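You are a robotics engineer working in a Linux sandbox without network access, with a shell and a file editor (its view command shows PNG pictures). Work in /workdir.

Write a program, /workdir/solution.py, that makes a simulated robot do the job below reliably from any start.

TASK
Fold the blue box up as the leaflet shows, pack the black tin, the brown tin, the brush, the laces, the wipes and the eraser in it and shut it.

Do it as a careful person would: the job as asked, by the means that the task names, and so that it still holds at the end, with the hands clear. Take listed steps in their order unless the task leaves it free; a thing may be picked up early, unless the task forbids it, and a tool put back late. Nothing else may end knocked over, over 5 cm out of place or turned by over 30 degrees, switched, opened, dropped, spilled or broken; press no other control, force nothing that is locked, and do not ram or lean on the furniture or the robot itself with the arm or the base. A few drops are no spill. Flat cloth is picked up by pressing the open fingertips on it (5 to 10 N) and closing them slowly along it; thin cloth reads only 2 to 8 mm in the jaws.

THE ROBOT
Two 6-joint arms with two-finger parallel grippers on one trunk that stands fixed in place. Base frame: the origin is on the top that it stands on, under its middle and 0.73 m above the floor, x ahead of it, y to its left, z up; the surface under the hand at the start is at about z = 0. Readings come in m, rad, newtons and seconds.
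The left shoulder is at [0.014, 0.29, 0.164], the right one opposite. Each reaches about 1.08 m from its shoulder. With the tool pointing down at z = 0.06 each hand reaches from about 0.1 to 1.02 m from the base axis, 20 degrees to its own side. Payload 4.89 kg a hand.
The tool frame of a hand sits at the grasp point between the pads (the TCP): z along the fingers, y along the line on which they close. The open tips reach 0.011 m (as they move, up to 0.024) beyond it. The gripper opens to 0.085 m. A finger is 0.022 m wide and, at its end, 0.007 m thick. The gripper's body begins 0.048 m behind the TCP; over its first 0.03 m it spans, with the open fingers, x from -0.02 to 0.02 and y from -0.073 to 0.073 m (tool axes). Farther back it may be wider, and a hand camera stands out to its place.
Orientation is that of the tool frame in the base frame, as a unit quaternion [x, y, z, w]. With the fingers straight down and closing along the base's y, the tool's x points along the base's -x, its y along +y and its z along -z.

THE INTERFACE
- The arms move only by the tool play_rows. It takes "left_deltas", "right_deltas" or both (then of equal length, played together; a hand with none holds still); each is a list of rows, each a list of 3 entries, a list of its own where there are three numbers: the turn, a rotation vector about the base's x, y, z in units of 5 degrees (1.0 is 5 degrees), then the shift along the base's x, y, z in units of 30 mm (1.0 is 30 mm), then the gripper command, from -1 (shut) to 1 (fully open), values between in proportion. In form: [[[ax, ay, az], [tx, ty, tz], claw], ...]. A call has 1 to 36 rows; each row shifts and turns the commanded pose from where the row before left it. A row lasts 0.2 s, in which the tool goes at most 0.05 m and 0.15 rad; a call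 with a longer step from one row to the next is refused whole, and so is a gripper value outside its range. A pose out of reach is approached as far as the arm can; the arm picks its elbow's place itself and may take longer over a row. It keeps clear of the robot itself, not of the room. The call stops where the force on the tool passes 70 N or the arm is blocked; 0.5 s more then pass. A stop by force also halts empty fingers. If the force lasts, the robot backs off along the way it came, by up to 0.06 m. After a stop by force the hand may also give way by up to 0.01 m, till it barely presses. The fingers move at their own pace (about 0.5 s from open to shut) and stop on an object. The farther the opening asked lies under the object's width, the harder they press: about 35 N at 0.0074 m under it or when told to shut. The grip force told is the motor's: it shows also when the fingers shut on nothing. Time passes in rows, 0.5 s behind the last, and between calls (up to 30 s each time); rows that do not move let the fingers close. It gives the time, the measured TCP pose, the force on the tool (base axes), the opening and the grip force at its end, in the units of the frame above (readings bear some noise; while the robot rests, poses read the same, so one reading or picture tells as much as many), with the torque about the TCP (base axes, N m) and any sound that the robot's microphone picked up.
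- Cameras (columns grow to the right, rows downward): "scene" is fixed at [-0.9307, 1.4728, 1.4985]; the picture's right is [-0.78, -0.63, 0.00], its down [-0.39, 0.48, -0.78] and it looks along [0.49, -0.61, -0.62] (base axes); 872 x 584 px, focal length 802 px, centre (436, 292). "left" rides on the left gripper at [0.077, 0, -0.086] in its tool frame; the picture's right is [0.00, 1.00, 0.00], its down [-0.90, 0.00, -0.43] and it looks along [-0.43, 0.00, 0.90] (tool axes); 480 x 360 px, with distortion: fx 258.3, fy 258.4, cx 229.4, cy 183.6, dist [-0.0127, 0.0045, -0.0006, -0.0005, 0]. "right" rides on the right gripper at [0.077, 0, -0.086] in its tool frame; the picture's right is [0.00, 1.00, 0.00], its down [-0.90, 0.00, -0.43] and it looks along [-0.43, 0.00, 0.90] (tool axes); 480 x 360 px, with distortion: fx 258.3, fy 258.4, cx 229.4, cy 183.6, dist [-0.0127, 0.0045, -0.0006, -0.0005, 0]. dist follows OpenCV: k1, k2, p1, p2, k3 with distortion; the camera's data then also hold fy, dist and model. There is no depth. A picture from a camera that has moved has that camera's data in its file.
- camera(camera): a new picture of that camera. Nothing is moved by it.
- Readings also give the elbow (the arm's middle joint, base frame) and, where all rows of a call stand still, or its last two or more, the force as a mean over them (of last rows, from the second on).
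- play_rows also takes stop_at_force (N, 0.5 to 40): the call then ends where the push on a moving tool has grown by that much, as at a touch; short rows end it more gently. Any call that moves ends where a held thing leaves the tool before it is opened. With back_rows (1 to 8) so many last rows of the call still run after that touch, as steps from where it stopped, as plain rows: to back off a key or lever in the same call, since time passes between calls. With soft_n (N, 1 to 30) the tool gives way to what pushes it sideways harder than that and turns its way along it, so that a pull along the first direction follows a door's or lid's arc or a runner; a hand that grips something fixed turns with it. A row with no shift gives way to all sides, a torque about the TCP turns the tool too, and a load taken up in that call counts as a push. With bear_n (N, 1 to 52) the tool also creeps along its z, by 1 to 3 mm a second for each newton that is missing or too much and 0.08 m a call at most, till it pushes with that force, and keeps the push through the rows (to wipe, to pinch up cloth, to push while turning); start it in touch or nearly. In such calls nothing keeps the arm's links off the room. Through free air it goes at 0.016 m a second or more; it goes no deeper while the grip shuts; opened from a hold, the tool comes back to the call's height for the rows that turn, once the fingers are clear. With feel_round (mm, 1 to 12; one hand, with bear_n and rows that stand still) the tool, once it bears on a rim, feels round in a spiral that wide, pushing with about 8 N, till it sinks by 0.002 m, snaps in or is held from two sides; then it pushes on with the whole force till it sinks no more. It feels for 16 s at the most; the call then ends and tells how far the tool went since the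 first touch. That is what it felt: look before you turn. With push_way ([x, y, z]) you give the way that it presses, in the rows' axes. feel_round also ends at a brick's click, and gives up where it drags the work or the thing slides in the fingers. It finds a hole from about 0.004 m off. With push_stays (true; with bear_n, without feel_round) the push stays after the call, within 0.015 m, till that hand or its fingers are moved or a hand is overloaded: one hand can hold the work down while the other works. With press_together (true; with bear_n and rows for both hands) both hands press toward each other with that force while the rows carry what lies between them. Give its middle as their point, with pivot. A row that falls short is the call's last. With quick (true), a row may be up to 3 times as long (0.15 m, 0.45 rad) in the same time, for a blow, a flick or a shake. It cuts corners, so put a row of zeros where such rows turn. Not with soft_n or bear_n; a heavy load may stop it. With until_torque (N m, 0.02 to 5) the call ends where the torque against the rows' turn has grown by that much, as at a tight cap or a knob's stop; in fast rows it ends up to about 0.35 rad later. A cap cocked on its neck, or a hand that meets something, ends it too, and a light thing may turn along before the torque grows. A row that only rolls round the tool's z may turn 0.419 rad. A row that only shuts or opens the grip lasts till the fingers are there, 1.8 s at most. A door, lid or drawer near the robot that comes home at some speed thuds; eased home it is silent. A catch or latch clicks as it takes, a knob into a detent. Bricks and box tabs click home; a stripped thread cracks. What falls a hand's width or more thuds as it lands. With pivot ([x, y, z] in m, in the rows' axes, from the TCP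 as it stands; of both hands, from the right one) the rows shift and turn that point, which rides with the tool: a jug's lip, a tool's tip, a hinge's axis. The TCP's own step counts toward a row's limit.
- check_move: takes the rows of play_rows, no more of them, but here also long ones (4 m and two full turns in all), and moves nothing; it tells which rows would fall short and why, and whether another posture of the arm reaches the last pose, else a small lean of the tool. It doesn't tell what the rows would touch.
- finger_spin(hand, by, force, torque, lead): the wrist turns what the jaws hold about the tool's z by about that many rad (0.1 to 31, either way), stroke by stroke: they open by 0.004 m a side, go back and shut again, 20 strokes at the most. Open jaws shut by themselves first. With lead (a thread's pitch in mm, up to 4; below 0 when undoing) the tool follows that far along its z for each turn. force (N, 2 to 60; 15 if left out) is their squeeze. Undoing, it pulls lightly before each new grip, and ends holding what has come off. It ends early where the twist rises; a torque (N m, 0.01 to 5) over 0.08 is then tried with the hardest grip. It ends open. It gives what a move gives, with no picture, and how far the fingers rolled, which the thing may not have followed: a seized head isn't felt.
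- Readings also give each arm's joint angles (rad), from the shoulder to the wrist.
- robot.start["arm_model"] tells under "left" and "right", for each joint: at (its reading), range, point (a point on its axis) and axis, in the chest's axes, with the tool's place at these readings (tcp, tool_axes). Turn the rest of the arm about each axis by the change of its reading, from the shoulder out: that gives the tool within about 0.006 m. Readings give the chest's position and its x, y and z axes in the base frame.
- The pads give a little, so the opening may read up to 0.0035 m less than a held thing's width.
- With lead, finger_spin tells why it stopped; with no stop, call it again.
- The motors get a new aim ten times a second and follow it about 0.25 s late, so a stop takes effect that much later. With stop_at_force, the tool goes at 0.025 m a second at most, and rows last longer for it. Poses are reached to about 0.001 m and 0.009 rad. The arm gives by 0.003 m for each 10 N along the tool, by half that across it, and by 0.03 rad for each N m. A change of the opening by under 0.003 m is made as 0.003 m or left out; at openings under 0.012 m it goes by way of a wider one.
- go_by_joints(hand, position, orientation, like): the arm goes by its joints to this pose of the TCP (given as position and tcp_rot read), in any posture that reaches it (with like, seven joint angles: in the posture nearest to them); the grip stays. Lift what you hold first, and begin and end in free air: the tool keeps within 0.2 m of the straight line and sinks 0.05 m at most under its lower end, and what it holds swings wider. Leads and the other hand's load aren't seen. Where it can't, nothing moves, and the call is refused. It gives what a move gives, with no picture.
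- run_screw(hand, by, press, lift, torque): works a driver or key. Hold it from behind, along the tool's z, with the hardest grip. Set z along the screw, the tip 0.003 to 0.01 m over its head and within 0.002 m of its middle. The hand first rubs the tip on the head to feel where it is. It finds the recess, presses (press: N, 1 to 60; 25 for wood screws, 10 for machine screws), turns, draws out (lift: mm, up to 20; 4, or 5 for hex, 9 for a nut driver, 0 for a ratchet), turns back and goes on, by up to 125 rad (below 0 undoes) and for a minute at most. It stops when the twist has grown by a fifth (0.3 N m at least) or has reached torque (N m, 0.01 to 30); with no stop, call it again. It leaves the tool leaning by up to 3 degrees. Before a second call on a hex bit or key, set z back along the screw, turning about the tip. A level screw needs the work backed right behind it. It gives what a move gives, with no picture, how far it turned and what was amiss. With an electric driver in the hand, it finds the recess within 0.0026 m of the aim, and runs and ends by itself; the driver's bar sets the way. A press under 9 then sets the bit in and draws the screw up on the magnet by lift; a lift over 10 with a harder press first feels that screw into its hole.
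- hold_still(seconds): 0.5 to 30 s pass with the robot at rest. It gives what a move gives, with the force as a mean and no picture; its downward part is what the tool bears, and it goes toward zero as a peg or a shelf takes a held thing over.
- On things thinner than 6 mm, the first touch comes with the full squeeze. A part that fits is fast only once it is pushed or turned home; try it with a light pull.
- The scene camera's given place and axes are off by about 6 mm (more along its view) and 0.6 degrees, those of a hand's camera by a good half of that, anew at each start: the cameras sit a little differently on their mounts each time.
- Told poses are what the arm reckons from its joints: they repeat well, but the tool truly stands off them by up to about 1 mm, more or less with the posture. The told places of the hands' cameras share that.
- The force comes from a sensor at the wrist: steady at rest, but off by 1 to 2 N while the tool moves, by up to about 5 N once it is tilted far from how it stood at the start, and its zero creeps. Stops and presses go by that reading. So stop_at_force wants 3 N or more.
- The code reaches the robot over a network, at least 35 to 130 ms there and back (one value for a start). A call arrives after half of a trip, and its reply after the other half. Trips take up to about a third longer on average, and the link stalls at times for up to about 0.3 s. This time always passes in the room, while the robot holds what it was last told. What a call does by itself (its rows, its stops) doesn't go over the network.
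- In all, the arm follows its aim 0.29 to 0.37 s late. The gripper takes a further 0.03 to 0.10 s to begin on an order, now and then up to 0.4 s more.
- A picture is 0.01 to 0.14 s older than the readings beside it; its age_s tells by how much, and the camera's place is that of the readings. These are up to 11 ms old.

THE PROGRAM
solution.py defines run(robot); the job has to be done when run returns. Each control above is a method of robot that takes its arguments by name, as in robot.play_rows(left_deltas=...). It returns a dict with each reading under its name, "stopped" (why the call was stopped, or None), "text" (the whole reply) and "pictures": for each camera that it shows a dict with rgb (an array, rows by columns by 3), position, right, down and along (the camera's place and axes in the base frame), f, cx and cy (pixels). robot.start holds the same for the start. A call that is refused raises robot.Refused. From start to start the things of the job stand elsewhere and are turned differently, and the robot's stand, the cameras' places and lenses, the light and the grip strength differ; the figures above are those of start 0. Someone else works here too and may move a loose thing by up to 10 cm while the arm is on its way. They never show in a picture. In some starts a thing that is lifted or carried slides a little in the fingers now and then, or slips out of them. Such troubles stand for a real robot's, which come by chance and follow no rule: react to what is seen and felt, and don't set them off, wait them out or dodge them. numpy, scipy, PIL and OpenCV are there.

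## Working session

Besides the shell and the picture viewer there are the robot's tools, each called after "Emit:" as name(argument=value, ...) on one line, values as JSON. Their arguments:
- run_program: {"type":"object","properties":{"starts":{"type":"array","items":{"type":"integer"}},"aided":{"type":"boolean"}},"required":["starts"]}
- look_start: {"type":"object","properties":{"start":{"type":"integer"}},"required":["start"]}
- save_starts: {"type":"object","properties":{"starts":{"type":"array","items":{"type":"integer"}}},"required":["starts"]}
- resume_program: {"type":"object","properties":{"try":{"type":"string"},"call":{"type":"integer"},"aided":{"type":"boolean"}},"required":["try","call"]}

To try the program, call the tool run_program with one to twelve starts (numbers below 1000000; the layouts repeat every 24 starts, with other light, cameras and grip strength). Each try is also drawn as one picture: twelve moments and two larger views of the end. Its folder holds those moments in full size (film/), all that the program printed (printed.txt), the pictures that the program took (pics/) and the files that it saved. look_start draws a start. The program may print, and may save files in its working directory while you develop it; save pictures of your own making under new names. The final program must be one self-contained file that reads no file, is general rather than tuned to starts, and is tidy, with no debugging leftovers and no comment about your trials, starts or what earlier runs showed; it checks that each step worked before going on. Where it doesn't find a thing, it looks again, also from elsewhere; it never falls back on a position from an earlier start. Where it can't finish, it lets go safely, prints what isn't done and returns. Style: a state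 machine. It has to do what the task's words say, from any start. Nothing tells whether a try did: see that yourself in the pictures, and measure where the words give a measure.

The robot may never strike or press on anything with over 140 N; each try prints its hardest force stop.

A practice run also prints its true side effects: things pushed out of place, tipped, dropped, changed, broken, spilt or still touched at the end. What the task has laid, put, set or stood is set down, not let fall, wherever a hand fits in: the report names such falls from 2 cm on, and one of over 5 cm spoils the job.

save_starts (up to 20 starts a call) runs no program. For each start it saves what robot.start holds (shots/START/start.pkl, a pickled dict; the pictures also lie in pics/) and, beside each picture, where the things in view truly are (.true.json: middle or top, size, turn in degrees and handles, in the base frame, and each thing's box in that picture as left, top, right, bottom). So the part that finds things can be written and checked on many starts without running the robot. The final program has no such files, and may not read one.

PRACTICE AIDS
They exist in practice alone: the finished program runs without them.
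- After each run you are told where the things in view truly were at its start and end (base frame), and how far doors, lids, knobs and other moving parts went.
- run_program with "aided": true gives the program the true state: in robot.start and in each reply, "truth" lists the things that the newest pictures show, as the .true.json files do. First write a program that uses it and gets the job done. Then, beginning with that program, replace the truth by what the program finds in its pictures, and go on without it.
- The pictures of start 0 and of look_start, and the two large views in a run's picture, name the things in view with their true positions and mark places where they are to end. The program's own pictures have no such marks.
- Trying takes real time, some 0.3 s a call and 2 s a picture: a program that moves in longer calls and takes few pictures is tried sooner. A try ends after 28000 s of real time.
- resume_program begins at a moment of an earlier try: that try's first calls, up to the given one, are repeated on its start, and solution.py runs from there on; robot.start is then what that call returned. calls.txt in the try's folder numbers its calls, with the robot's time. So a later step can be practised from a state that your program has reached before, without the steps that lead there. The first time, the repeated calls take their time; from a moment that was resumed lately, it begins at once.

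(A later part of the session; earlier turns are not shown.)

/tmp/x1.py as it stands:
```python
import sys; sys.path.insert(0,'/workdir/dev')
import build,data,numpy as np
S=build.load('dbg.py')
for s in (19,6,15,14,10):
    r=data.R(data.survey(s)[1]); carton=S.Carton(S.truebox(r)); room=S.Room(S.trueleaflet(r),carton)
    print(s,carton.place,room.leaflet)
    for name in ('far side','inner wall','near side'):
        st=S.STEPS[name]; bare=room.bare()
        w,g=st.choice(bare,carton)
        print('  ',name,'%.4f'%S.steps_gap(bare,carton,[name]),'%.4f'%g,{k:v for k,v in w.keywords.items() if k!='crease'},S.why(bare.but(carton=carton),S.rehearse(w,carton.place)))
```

```bash
cd /workdir && cat dev/sim.py dev/x1.py dev/log.py dev/resume.py dev/logs.py dev/ed.py; cat /tmp/x5.py /tmp/x6.py; ls runs | tail -20
```

```text
"""offline dry run of the whole job on a kinematic stand-in (vision replaced by expectation)"""
import sys,time; sys.path.insert(0,'/workdir/dev')
import build,data,fake,numpy as np
S=build.load('dbg.py')
def dry(s,verbose=False):
    r=data.R(data.survey(s)[1]); rob=fake.Fake(None); job=S.Job(rob); c=job.cell
    def measured(h): return c.aim[h] if getattr(c,'on',0) else S.Rig.measured(c,h)
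    c.measured=measured; c.on=1
    c.picture=lambda *a,**k:None; c.glance=lambda *a:None
    req=c.require
    c.require=lambda cond,why,*a: req(cond,why) if any(k in why for k in('free way','room','no way')) else None
    def survey():
        c.go(**{h:c.aim[h].at_height(.38) for h in 'AB'}); c.go(A=S.sighting('A',(.22,.2),0,.52,22),B=S.sighting('B',(.22,-.2),0,.52,22))
        c.room=S.Room(carton=S.Carton(S.truebox(r)))
        for v in S.SURVEY: c.look(*v)
        c.room=S.Room(S.trueleaflet(r),c.room.carton,S.trueitems(r))
        if verbose: c.see_box([c.room.carton],height=.4)
    c.survey=survey
    tr=c.travel
    def travel(hand,goal,make_way=True):
        st=c.aim[hand].like(goal); o=c.aim[S.other(hand)]
        try: return tr(hand,goal,make_way)
        except S.Trouble:
            P=lambda p:'(%.3f %.3f %.3f y%.0f l%.0f w%.3f)'%(*p.point,p.yaw,np.linalg.norm(p.lean),p.width)
            still={S.other(hand):o}; keep=c.aim; c.aim={hand:st,**still}
            res=[(c.room.least_gap(c.steps({hand:w},.025,12.),-1,o),w) for w in S.routes(hand,st,goal)]; g,w=max(res,key=lambda r:r[0])
            print('   ',hand,P(st),P(goal),'other',P(o),'load',bool(c.room.load),'ends %.4f %.4f best %.4f'%(c.room.gap(o,**{hand:st}),c.room.gap(**{hand:goal}),g),S.why(c.room,[{**m,**still} for m in c.steps({hand:w},.025,12.)]))
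            c.aim=keep; raise
    c.travel=travel
    S.fit_carton=lambda v,e,*a,**k:(e,1.0); S.locate_carton=lambda v,sh:sh[0].place
    c.find_near=lambda v,n,p:p; S.panel_angle=lambda v,k,n:k.angle(n); c.holds=lambda:c.room.load is not None
    job.recover=lambda:S.State.DONE
    P=[]; pf=c.perform
    def perform(w,g):
        P.append('%s%s%.0f'%(w.func.__name__[:1] if w.func.__name__!='drag_box' else 'D',w.keywords.get('hand',''),g*1e3)); return pf(w,g)
    c.perform=perform
    t=time.time(); job.run(); print(s,' '.join(P),dict(job.shifts) and sum(job.shifts.values()),'left',job.left[:1],'calls',rob.calls,'rows',rob.n,'%.0fs'%(time.time()-t),flush=True)
for s in eval(sys.argv[1]): dry(s,True)

_rbw=raise_back_wall
def raise_back_wall(rig,box):
    _rbw(rig,box)
    if not isinstance(rig,Rehearsal) and rig.room.retry==0: raise Trouble('sabotage after raise')
_go=Rig.go
def go(self,**k):
    w=k.get('B')
    if self.room.retry==1 and isinstance(w,list) and len(w)==4 and k.get('step')==0.005: raise Trouble('sabotage before tuck')
    return _go(self,**k)
Cell.go=go

# ---------------------------------------------------------------- logging wrappers (dev)
import time as _t
import sys as _sys, builtins as _b
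LOG=[]; STOP_AFTER=None; TRACE=[]
def tr(*a,**k): TRACE.append(' '.join(map(str,a)))
def print(*a,**k): tr(*a); _b.print(*[str(x)[:150] for x in a])
class Spy:
    def __init__(s,robot): s.r=robot; s.start=robot.start; s.Refused=robot.Refused; s.n=0; s.T={}; s.now={}; s.last={}; s.t=0; s.note(robot.start)
    def note(s,r):
        if r.get('truth'):
            s.now={x['name']:x for x in r['truth'] if x['name']!='leaflet' or abs(x['centre'][1])<.6}; s.T.update(s.now)
        if 't' in r: s.t=r['t']
    def __getattr__(s,k):
        f=getattr(s.r,k)
        def g(**kw):
            r=f(**kw); s.n+=1; s.note(r)
            if k in('play_rows','hold_still'):
                fr=_sys._getframe(1); ch=[]
                while fr and len(ch)<2:
                    if fr.f_code.co_name not in('go','wait','grip','bear','g'): ch.append('%s:%d'%(fr.f_code.co_name,fr.f_lineno))
                    fr=fr.f_back
                c=JOB.cell; old=c.reply; c.reply=r; o=[]; part=_sys._getframe(1).f_locals.get('part')
                for h in 'AB':
                    mv=part and h in part[-1]
                    if mv or np.linalg.norm(c.force(h))>4:
                        keep_=c.aim[h]
                        if mv: c.aim[h]=part[-1][h]
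                        a=c.aim[h]; m=c.measured(h); c.aim[h]=keep_
                        o.append('%s%s(%.0f %.0f %.1f y%.0f l%.0f w%.0f) d(%.1f %.1f %.1f) F(%.0f %.0f %.0f) w%.1f'%(h,'' if mv else '*',*np.array(a.point)*1e3,a.yaw,np.linalg.norm(a.lean),a.width*1e3,*(m.point-a.point)*1e3,*c.force(h),c.opening(h)*1e3))
                c.reply=old
                for n,t in s.T.items():
                    if 'now' in t and n.startswith('blue') and abs(t['now']-s.last.get(n,0))>.9: s.last[n]=t['now']; o.append('%s:%.0f'%(SHORT.get(n[9:],''.join(k[0] for k in n[9:].split()).upper()),t['now']))
                b=s.T.get('blue box')
                if b and np.abs(np.subtract(b['centre'],s.last.get('c',0))).max()>.0015: s.last['c']=b['centre']; o.append('box %.0f %.0f %.0f'%(b['centre'][0]*1e3,b['centre'][1]*1e3*c.mirror[1,1],b['centre'][2]*1e3))
                tr('  ',s.n,ch[0].split(':')[0][:9],len(part) if part else '',*o,r.get('heard') or '')
                if r.get('stopped') or 'reach' in r['text']: tr('      !',' / '.join(l for l in r['text'].split('\n') if ':' not in l[:22] or 'reach' in l or 'stop' in l)[:330])
            if k=='check_move' and 'fall short' in r['text']: tr('      ?',s.n,r['text'][:260])
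            return r
        return g
_pic=Cell.picture
def picture(self,hand,level=0.0):
    v=_pic(self,hand,level); v.truth=dict(self.robot.T); v.now=list(self.robot.now); return v
Cell.picture=picture
def pack_view(v): return dict(hand=v.hand,mount=v.mount.copy(),rgb=np.uint8(v.rgb+.5),position=v.position,axes=v.axes,focal=v.focal,centre=v.centre,dist=v.dist,clear=v.clear>.5)
def plain(c): return (tuple(map(float,astuple(c.place))),dict(c.angles))
def boxerr(cell,c):
    if 'blue box' not in cell.robot.T: return ''
    cell.T=cell.robot.T; t=truebox(cell); return 'err(%.1f %.1f %.1f)'%((c.place.x-t.x)*1e3,(c.place.y-t.y)*1e3,wrap(c.place.yaw-t.yaw))
def keep(kind,cell,views,expected):
    LOG.append(dict(kind=kind,subject=JOB.subject,views=[pack_view(v) for v in views],truth=dict(cell.robot.T),expected=plain(expected),mirrored=cell.mirrored,items={n:astuple(p) for n,p in cell.room.items.items()}))
_see=Cell.see_box
def see_box(self,shapes,*a,**k):
    r=_see(self,shapes,*a,**k); keep('look',self,r,shapes[0]); c=self.room.carton
    tr('    look %.0f,%.0f,%.1f'%(c.place.x*1e3,c.place.y*1e3,c.place.yaw),boxerr(self,c),'|',angs(self.robot.T).split(' ',4)[-1]); return r
Cell.see_box=see_box
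FIT=[]; _loc=locate_carton
def locate_carton(views,*a,**k):
    r=_loc(views,*a,**k); FIT[:]=[(r,views)]; return r
_gl=Cell.glance
def glance(self,hands):
    try: _gl(self,hands)
    finally:
        keep('glance',self,FIT[-1][1],self.room.carton); tr('    glance apart %.1f'%(FIT[-1][0].apart(self.room.carton.place)*1e3))
Cell.glance=glance
_pa=panel_angle
def panel_angle(v,c,n):
    r=_pa(v,c,n); tr('    angle',n,r); return r
_fi=find_items
def find_items(views,room,names,*a,**k):
    SC.clear(); r=_fi(views,room,names,*a,**k)
    if len(views)>1 and JOB.far: keep('search',JOB.cell,views,room.carton); tr('    wide',names,np.round(SC,2),{n:(np.round(astuple(p),3),r.kinds[n].height) for n,p in r.items.items() if n in names})
    return r
SC=[]; _rated=rated
def rated(*a):
    r=_rated(*a); SC.append(r[0]); return r
_si=Cell.find_near
def find_near(self,view,name,place):
    SC.clear(); r=_si(self,view,name,place); sc=max(SC); r or keep('miss '+name,self,[view],self.room.carton); self.T=self.robot.T; t=trueitems(self).get(name)
    tr('    see',name,'score %.2f'%sc,r and 'off(%.1f %.1f %.1f)'%((r.x-place.x)*1e3,(r.y-place.y)*1e3,r.yaw-place.yaw),r and t and 'err(%.1f %.1f %.1f)'%((r.x-t.x)*1e3,(r.y-t.y)*1e3,0 if 'tin' in name else wrap(r.yaw-t.yaw,180))); return r
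Cell.find_near=find_near
def traced(name):
    f=getattr(Job,name)
    def g(self):
        if name not in('decide','check'): tr('[%d t%.0f]'%(self.cell.robot.n,self.cell.robot.t),name,self.subject or '',flush=True)
        r=f(self)
        if name=='survey':
            c=self.cell; c.T=c.robot.T; T=trueitems(c)
            tr('    box',boxerr(c,c.room.carton),'leaflet',c.room.leaflet and np.round(astuple(c.room.leaflet),3),{n:round(float(np.hypot(p.x-T[n].x,p.y-T[n].y))*1e3) if n in T else '' for n,p in c.room.items.items()})
        if name=='decide':
            c=self.cell; SAVED[c.robot.n]=dict(left=list(self.left),far=self.far,mirrored=c.mirrored,mounts={h:m.copy() for h,m in c.mounts.items()},leaflet=c.room.leaflet and astuple(c.room.leaflet),carton=plain(c.room.carton),items={n:astuple(p) for n,p in c.room.items.items()},widths={h:p.width for h,p in c.aim.items()})
            if STOP_AFTER and STOP_AFTER not in self.left: return State.DONE
        return r
    setattr(Job,name,g)
SAVED={}; RESUME=None
for _s in State:
    if _s is not State.DONE: traced(_s.name.lower())
def run(robot):
    global JOB
    JOB=Job(Spy(robot))
    if RESUME:
        n,d=RESUME; c=JOB.cell; c.robot.n=n; c.set_sides(d['mirrored']); c.mounts={h:np.array(m) for h,m in d['mounts'].items()}; JOB.left=d['left']; JOB.far=d['far']
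        c.aim={h:p.opened(d['widths'][h]) for h,p in c.aim.items()}
        c.room=Room(d['leaflet'] and Place(*d['leaflet']),Carton(Place(*d['carton'][0]),d['carton'][1]),{n:Place(*p) for n,p in d['items'].items()}); Job.survey=lambda self: State.PLAN
    try: JOB.run()
    finally:
        pickle.dump(SAVED,open('saved.pkl','wb')); open('trace.txt','w').write('\n'.join(TRACE))
        if LOG and JOB.cell.robot.T: pickle.dump(LOG,open('log.pkl','wb'))
import sys,glob,pickle,numpy as np
# usage: resume.py RUN CALL [STOP_AFTER] -> dev/cfg.py
run='/workdir/runs/'+sys.argv[1]; D=pickle.load(open(run+'/saved.pkl','rb'))
if len(sys.argv)<3: print({n:d['left'][:1] for n,d in D.items()}); sys.exit()
def pl(x):
    if isinstance(x,dict): return {k:pl(v) for k,v in x.items()}
    if isinstance(x,(list,tuple,np.ndarray)): return [pl(v) for v in x]
    return x.item() if isinstance(x,np.generic) else x
open('/workdir/dev/cfg.py','w').write('RESUME=(%s,%r)\nSTOP_AFTER=%r\n'%(sys.argv[2],pl(D[int(sys.argv[2])]),sys.argv[3] if len(sys.argv)>3 else None))
import pickle,glob,numpy as np,cv2
NAMES={'far side':'S','near side':'S'}
def view(S,d):
    v=S.View.__new__(S.View); v.__dict__.update(d); v.rgb=np.float32(d['rgb']); v.clear=np.float32(d['clear']); v.mount=d['mount'].copy(); return v
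def truth(S,e):
    T=e['truth']; m=-1. if e['mirrored'] else 1.; b=T['blue box']
    place=S.Place(b['centre'][0],b['centre'][1]*m,S.wrap(b['yaw'] if m>0 else 180-b['yaw']))
    far,near=('left','right') if e['mirrored'] else ('right','left')
    A={}
    for n in S.PANELS:
        k='blue box '+n.replace('far',far).replace('near',near).replace('wing','lid wing').replace('flap','lid flap')
        if k in T and 'now' in T[k]: A[n]=T[k]['now']
    return S.Carton(place,A)
def entries(S,pat,kind='look'):
    for f in sorted(glob.glob('/workdir/runs/%s/log.pkl'%pat)):
        for i,e in enumerate(pickle.load(open(f,'rb'))):
            if e['kind']==kind and 'blue box' in e['truth']:
                yield f.split('/')[-2],i,e,[view(S,d) for d in e['views']],S.Carton(S.Place(*e['expected'][0]),e['expected'][1]),truth(S,e)
def draw(S,v,c,col=(255,255,0),k=1):
    im=cv2.resize(np.uint8(v.rgb),None,fx=k,fy=k,interpolation=cv2.INTER_CUBIC)
    if c:
        for n in S.PANELS: cv2.polylines(im,[np.int32(((v.project(c.corners(n))+.5)*k-.5)*16)],1,col,1,cv2.LINE_AA,4)
    return im[...,::-1]
def sheet(ims,cols,path='/tmp/a.jpg'):
    ims=list(ims)
    while len(ims)%cols: ims.append(ims[0]*0)
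    cv2.imwrite(path,np.vstack([np.hstack(ims[i:i+cols]) for i in range(0,len(ims),cols)]),[1,92])
def sub(p,*pairs):
    s=open(p).read()
    for a,b in pairs:
        assert s.count(a)==1,(p,a,s.count(a)); s=s.replace(a,b)
    open(p,'w').write(s)
def between(p,a,b):
    s=open(p).read(); i=s.index(a); return s[i:s.index(b,i)]
import sys; sys.path.insert(0,'/workdir/dev')
import build,logs,numpy as np
from functools import partial
S=build.load('dbg.py')
last={}; out={}
for run,i,e,views,exp,true in logs.entries(S,sys.argv[1]):
    before=last.get(run); last[run]=exp; name=e['subject']
    if not before or name not in('inner wall','front wall','tabs','lid') or before.angles==exp.angles: continue
    angles=S.STEPS[name].angles; panel=next(iter(angles)); before=before.moved(exp.place)
    shapes=[before.bent(angles,p) for p in (1.,.55,.1)]
    place=S.locate_carton(views,shapes); mm=[S.mismatch(views,s.moved(place)) for s in shapes]
    k=int(np.argmin(mm)); seen=S.panel_angle(views,shapes[k].moved(place),panel)
    out.setdefault(name,[]).append('%s k%d %.0f/%.0f(%.0f)'%(run[-3:].strip('rt'),k,seen,true.angle(panel),(sorted(mm)[1]-min(mm))))
for n,v in out.items(): print(n,'; '.join(v))
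import sys; sys.path.insert(0,'/workdir/dev')
import build,logs,numpy as np
S=build.load('dbg.py')
out={}
for run,i,e,views,exp,true in logs.entries(S,sys.argv[1]):
    c=exp.moved(true.place); f,share=S.fit_carton(views,c,[n for n in("far side","near side") if c.angle(n)>60])
    cov=sum((v.clear*S.silhouette(v,f)[0]*v.colours['blue']).sum() for v in views)/sum((v.clear*S.silhouette(v,f)[0]).sum() for v in views)
    out.setdefault(e['subject'],[]).append((share,cov))
for n,v in out.items():
    v=np.array(v); print(n,'share',np.round(np.sort(v[:,0])[[0,1,len(v)//2,-1]],2),'cover',np.round(np.sort(v[:,1])[[0,1,len(v)//2,-1]],2))
072_start16
072_start18
072_start21
072_start5
072_start7
072_start8
073_start12
073_start24
073_start26
073_start30
073_start33
073_start38
073_start39
073_start41
073_start43
073_start44
073_start46
073_start47
074_start26
075_start41
```

```bash
cd /workdir && cat runs/075_start41/trace.txt | cut -c1-230 | sed -n 1,110p
```

```text
[637 t1140] plan 
[637 t1140] fold lid
   639 travel 26 B(258 -174 100.0 y-0 l0 w30) d(1.3 0.0 -0.6) F(1 0 0) w30.4 RS:90 RBE:86 RFE:90 WT:92 IW:87 FW:90 LBE:88 LFE:90 LS:89 box 220 -91 2 
   641 travel 18 A(219 24 100.0 y-0 l6 w0) d(-0.4 -0.1 0.3) F(1 -1 1) w0.0 
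    glance apart 2.8
   644 pinch 1 B(258 -174 75.0 y-0 l0 w30) d(-0.1 0.4 0.6) F(1 0 0) w30.4 
   645 pinch 3 B(258 -174 35.0 y-0 l0 w30) d(-0.4 0.5 0.5) F(0 0 1) w30.4 
   646 pinch 3 B(258 -174 34.6 y-0 l0 w7) d(-0.4 0.4 0.5) F(0 0 1) w9.7 IW:89 
   647 raise_bac 4 A(285 24 35.0 y-0 l0 w0) d(0.3 0.7 -0.5) F(0 -1 1) w0.0 RW:94 
   648 raise_bac 15 A(285 9 80.0 y-0 l0 w0) d(-0.2 0.4 -0.3) F(1 -0 0) w0.0 
   649 raise_bac 6 A(153 25 35.0 y-0 l0 w0) d(-0.4 0.4 -0.7) F(1 -1 1) w0.0 LW:93 
   650 raise_bac 15 A(153 10 80.0 y-0 l0 w0) d(-0.6 0.5 -0.6) F(1 -0 1) w0.0 
   651 raise_bac 8 A(220 213 150.0 y-0 l0 w70) d(-0.9 -0.0 -0.7) F(1 -0 1) w69.9 FLAP:58 
   652 pinch 3 A(220 213 66.5 y-0 l0 w70) d(-1.5 0.5 -0.2) F(0 -0 1) w69.9 
   653 pinch 3 A(220 213 26.5 y-0 l0 w70) d(0.7 -0.5 -0.4) F(0 -1 2) w69.9 
   654 pinch 3 A(220 213 18.9 y-0 l0 w0) d(1.1 -0.5 0.5) F(0 -1 5) w2.9 FLAP:89 
   655 raise_bac 16 A(219 36 230.7 y-0 l40 w0) d(0.9 0.5 -0.3) F(-1 -1 -2) w3.2 FLAP:51 LID:11 box 220 -90 5 
   656 raise_bac  
   657 raise_bac 6 A(220 133 174.4 y-0 l40 w0) d(0.4 -0.2 -0.3) F(0 -4 -1) w3.2 WT:91 FLAP:81 LID:4 box 220 -90 2 
   658 raise_bac 3 A(220 129 180.3 y-0 l40 w70) d(0.4 0.1 -0.5) F(0 -2 0) w70.5 FLAP:58 LID:-1 
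   659 raise_bac 1 A(220 103 210.9 y-0 l40 w70) d(1.0 -0.4 -0.1) F(-1 -2 -1) w70.5 
fold (lid): sabotage after raise
[659 t1188] recover lid
   660 let_go_al  
   661 let_go_al 3 B(257 -174 40.0 y-0 l0 w60) d(-0.0 -0.1 0.0) F(0 1 0) w59.3 WT:89 IW:90 
   662 let_go_al 7 B(257 -174 140.0 y-0 l0 w60) d(-0.3 0.2 -0.6) F(1 -0 0) w59.3 
   664 travel 16 B(280 -290 200.0 y90 l0 w60) d(0.0 0.5 -0.9) F(0 0 0) w59.3 BW:23 
   666 travel 18 A(219 -22 208.4 y-90 l10 w0) d(0.1 0.3 -0.3) F(0 -1 1) w0.0 
   669 travel 12 A(270 310 240.0 y-90 l0 w0) d(-0.2 -0.1 0.3) F(0 -1 1) w0.0 
   671 travel 9 B(218 -70 208.4 y90 l10 w0) d(0.5 -0.6 0.3) F(1 -0 0) w0.0 
    look 220,-90,-0.5 err(0.2 -0.4 -0.5) | 0.0 0 BW:22.6 FW:89.5 IW:89.9 LBE:88.2 LFE:89.6 LW:92.9 LS:89.4 LID:-1.1 FLAP:58.1 RBE:86.4 RFE:89.6 RW:93.6 RS:89.5 WT:89.3
    angle lid 14.0
   674 travel 9 B(280 -290 200.0 y90 l0 w0) d(-0.4 -0.3 -0.1) F(1 0 0) w0.0 
   676 travel 12 A(221 -20 278.4 y-90 l10 w0) d(-0.5 0.2 -0.5) F(1 -0 0) w0.0 
   679 travel 12 A(270 310 240.0 y-90 l0 w0) d(0.0 0.6 0.6) F(1 0 2) w0.0 
   681 travel 10 B(220 -71 278.4 y90 l10 w0) d(0.0 0.4 -0.3) F(1 0 1) w0.0 
    look 219,-90,-0.3 err(-1.3 -0.2 -0.3) | 0.0 0 BW:22.6 FW:89.5 IW:89.9 LBE:88.2 LFE:89.6 LW:92.9 LS:89.4 LID:-1.1 FLAP:58.1 RBE:86.4 RFE:89.6 RW:93.6 RS:89.5 WT:89.3
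[682 t1221] plan lid
[682 t1221] fold lid
   684 travel 20 B(258 -173 100.0 y-0 l0 w30) d(-0.2 -0.1 -0.1) F(0 0 1) w30.0 
   686 travel 19 A(219 25 100.0 y-0 l6 w0) d(-0.2 -0.6 -0.0) F(0 0 1) w0.0 
    glance apart 1.7
   689 pinch 1 B(258 -173 75.0 y-0 l0 w30) d(0.1 -0.9 -0.1) F(1 0 0) w30.0 
   690 pinch 3 B(258 -173 35.0 y-0 l0 w30) d(0.1 0.5 0.4) F(0 0 1) w30.0 
   691 pinch 3 B(258 -173 34.6 y-0 l0 w7) d(0.1 0.4 0.4) F(0 0 1) w9.7 IW:91 
   692 raise_bac 4 A(285 24 35.0 y-0 l0 w0) d(0.3 0.2 -0.4) F(1 0 1) w0.0 
   693 raise_bac 15 A(285 9 80.0 y-0 l0 w0) d(0.8 0.1 -0.3) F(1 -0 0) w0.0 
   694 raise_bac 6 A(153 25 35.0 y-0 l0 w0) d(0.2 -0.1 -0.3) F(1 0 2) w0.0 
   695 raise_bac 15 A(153 10 80.0 y-0 l0 w0) d(0.4 0.4 -0.7) F(1 0 0) w0.0 
   696 raise_bac 8 A(220 214 150.0 y-0 l0 w70) d(0.3 -0.3 -0.4) F(1 -0 1) w70.5 
   697 pinch 3 A(220 214 66.5 y-0 l0 w70) d(0.3 0.8 -0.2) F(1 -0 2) w70.5 
   698 pinch 3 A(220 214 26.5 y-0 l0 w70) d(0.7 -0.2 0.1) F(1 -1 2) w70.5 LID:-4 
   699 pinch 3 A(220 214 18.9 y-0 l0 w0) d(0.0 -1.0 0.1) F(1 -0 2) w3.2 FLAP:86 
   700 raise_bac 16 A(219 36 230.7 y-0 l40 w0) d(0.1 -0.0 -0.1) F(0 -1 -2) w3.2 FW:90 FLAP:48 LID:8 box 219 -87 9 
   701 raise_bac  
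   702 raise_bac 6 A(220 134 174.4 y-0 l40 w0) d(0.3 -1.2 0.0) F(0 -4 -1) w2.9 FW:90 FLAP:77 LID:5 box 219 -88 3 
   703 raise_bac 3 A(220 129 180.3 y-0 l40 w70) d(0.4 -0.6 -0.1) F(-0 -2 0) w70.5 FLAP:58 LID:-1 
   704 raise_bac 1 A(220 103 210.9 y-0 l40 w70) d(0.0 -0.6 0.7) F(-0 -1 0) w70.5 
   705 shut_lid 12 A(220 235 75.0 y-0 l6 w0) d(-0.5 -0.8 -0.0) F(1 0 2) w0.0 
   706 shut_lid 16 A(219 -2 202.5 y-0 l6 w0) d(-0.1 -0.6 0.6) F(0 1 2) w0.0 LID:9 
   707 shut_lid 8 A(219 -76 183.7 y-0 l24 w0) d(-0.7 0.1 0.4) F(2 3 2) w0.0 LID:29 box 219 -90 2 
   708 shut_lid 3 B(258 -173 35.0 y-0 l0 w30) d(-0.1 1.0 0.2) F(0 0 0) w30.0 WT:87 IW:92 
   709 shut_lid 14 B(218 -215 85.0 y90 l8 w0) d(0.1 1.9 0.7) F(1 0 0) w0.0 
   710 shut_lid 8 A(218 -142 107.0 y-0 l33 w0) d(-0.3 -0.4 0.2) F(1 2 3) w0.0 LID:69 box 219 -92 2 
   711 shut_lid 16 A(219 -68 76.3 y-0 l33 w75) d(-0.8 0.4 1.1) F(0 -0 7) w77.5 RBE:89 BW:86 LBE:89 FLAP:54 LID:77 
fold (lid): sabotage before tuck
[711 t1289] recover lid
   712 let_go_al  A*(219 -68 76.3 y-0 l33 w75) d(-0.8 0.4 1.1) F(1 -0 7) w77.5 
   713 let_go_al 3 A(218 -66 80.5 y-0 l33 w85) d(0.4 0.7 2.7) F(0 0 12) w82.5 LID:74 
   714 let_go_al 5 A(218 -49 140.0 y-0 l33 w85) d(-0.0 0.3 -0.4) F(1 2 2) w85.1 BW:72 LID:56 
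   715 let_go_al 5 B(221 -217 140.0 y90 l9 w0) d(-0.5 -0.0 -0.4) F(0 0 -0) w0.0 LBE:88 
   717 travel 7 B(280 -290 200.0 y90 l0 w0) d(-0.4 -0.5 -0.7) F(0 1 1) w0.0 
   719 travel 22 A(219 -21 208.4 y-90 l10 w0) d(-0.4 -0.0 -0.6) F(1 0 1) w0.0 RBE:87 BW:52 FLAP:56 LID:54 
   722 travel 12 A(270 310 240.0 y-90 l0 w0) d(-0.7 0.2 -0.5) F(1 -0 1) w0.0 
   724 travel 9 B(219 -69 208.4 y90 l10 w0) d(-0.2 -0.0 0.3) F(1 0 1) w0.0 BW:49 LID:43 
    look 219,-91,-0.2 err(-0.4 -0.2 -0.2) | 0.0 0 BW:49 FW:89.5 IW:92.3 LBE:88.3 LFE:89.6 LW:92.6 LS:89.3 LID:42.8 FLAP:55.9 RBE:86.6 RFE:89.6 RW:93.3 RS:89.3 WT:86.9
    angle lid 54.0
   727 travel 9 B(280 -290 200.0 y90 l0 w0) d(0.2 -0.3 -0.4) F(0 0 0) w0.0 
   729 travel 12 A(219 -21 278.4 y-90 l10 w0) d(0.7 -0.6 -0.0) F(1 0 1) w0.0 
   732 travel 12 A(270 310 240.0 y-90 l0 w0) d(-0.6 0.6 -0.1) F(1 -0 2) w0.0 
   734 travel 10 B(219 -71 278.4 y90 l10 w0) d(0.1 0.2 -0.0) F(0 0 1) w0.0 
    look 217,-91,-0.1 err(-2.2 0.1 -0.1) | 0.0 0 BW:49 FW:89.5 IW:92.3 LBE:88.3 LFE:89.6 LW:92.6 LS:89.3 LID:42.8 FLAP:55.9 RBE:86.6 RFE:89.6 RW:93.3 RS:89.3 WT:86.9
[735 t1324] plan lid
[735 t1324] fold lid
   737 travel 16 A(217 149 260.0 y-0 l12 w0) d(0.1 -0.1 0.1) F(0 1 1) w0.0 
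   739 travel 20 B(257 -174 100.0 y-0 l0 w30) d(0.1 -0.1 0.4) F(1 0 1) w30.0 
    glance apart 2.9
   742 pinch 1 B(257 -174 75.0 y-0 l0 w30) d(-0.6 0.5 -0.1) F(0 0 1) w30.0 
   743 pinch 3 B(257 -174 35.0 y-0 l0 w30) d(0.6 0.4 0.1) F(1 0 1) w30.0 
   744 pinch 3 B(257 -174 34.6 y-0 l0 w7) d(0.6 0.2 0.1) F(1 0 1) w9.7 IW:94 
   745 shut_lid 8 A(217 234 75.0 y-0 l12 w0) d(-0.7 -0.7 0.6) F(0 0 2) w0.0 
   746 shut_lid 17 A(217 -2 172.5 y-0 l12 w0) d(-0.4 -0.4 -0.0) F(0 1 2) w0.0 LID:46 
   747 shut_lid 8 A(217 -62 157.7 y-0 l24 w0) d(0.1 -0.0 0.6) F(1 2 2) w0.0 LID:56 
   748 shut_lid 3 B(257 -174 35.0 y-0 l0 w30) d(0.5 0.3 0.1) F(1 0 1) w30.0 WT:85 
   749 shut_lid 14 B(217 -216 85.0 y90 l13 w0) d(0.1 0.2 0.0) F(0 0 0) w0.0 
   750 shut_lid 8 A(217 -115 96.7 y-0 l33 w0) d(0.9 1.7 6.7) F(1 8 18) w0.0 B*(217 -216 85.0 y90 l13 w0) d(0.2 -0.1 -0.3) F(-1 -4 0) w0.0 BW:71 LW:92 box 221 -181 1 
   751 shut_lid 13 A(217 -69 76.3 y-0 l33 w75) d(-0.3 -0.1 -0.1) F(1 0 3) w74.9 RBE:88 BW:68 FLAP:59 LID:55 box 221 -186 2 
   752 shut_lid 17 B(217 -164 60.0 y90 l13 w0) d(1.3 -0.1 1.5) F(-0 -1 4) w0.0 BW:34 FLAP:108 LID:78 
   753 shut_lid 9 A(217 -69 62.3 y-0 l33 w75) d(0.8 0.2 1.8) F(1 3 6) w76.4 B(217 -169 60.0 y90 l13 w0) d(1.1 0.3 0.7) F(0 0 4) w0.0 RBE:89 FLAP:104 
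   754 shut_lid 8 A*(217 -69 62.3 y-0 l33 w75) d(0.3 -0.2 0.6) F(1 2 4) w75.2 B(217 -201 110.0 y90 l13 w0) d(0.6 -0.1 0.1) F(0 0 -0) w0.0 RBE:87 BW:54 FLAP:61 LID:54 
   755 shut_lid 3 B(217 -135 85.0 y90 l13 w0) d(1.6 0.5 1.5) F(-0 -1 5) w0.0 BW:37 RW:92 FLAP:91 LID:62 box 223 -196 2 
   756 shut_lid 10 B(217 -135 56.0 y90 l13 w0) d(1.6 0.9 2.9) F(0 -0 8) w0.0 RBE:89 BW:10 FLAP:96 LID:93 
   757 shut_lid  B*(217 -135 56.0 y90 l13 w0) d(1.5 0.8 2.7) F(-0 -0 7) w0.0 LBE:90 
   758 shut_lid 2 A(217 -25 129.4 y-0 l33 w75) d(-0.5 0.1 0.5) F(1 1 2) w74.9 B(217 -135 130.0 y90 l13 w0) d(0.6 0.0 -0.5) F(0 -0 -0) w0.0 RBE:86 BW:28 LBE:88 FLAP:61 LID:52 
   760 travel 8 B(280 -290 200.0 y90 l0 w0) d(0.5 0.3 0.5) F(0 1 1) w0.0 
   762 travel 22 A(217 -22 208.4 y-90 l10 w0) d(0.6 -0.3 -0.0) F(0 -0 1) w0.0 
   765 travel 12 A(270 310 240.0 y-90 l0 w0) d(0.5 -0.0 -0.5) F(1 -1 1) w0.0 
   767 travel 9 B(217 -70 208.4 y90 l10 w0) d(-0.3 -0.5 -0.3) F(1 0 0) w0.0 BW:26 LID:50 
    look 219,-123,1.0 err(-4.1 72.8 0.0) | 1.0 0 BW:26.3 FW:89.5 IW:93.9 LBE:88.3 LFE:89.6 LW:92 LS:89.2 LID:50.2 FLAP:60.8 RBE:86.4 RFE:89.6 RW:92.4 RS:89.3 WT:85.3
    angle lid 48.0
```

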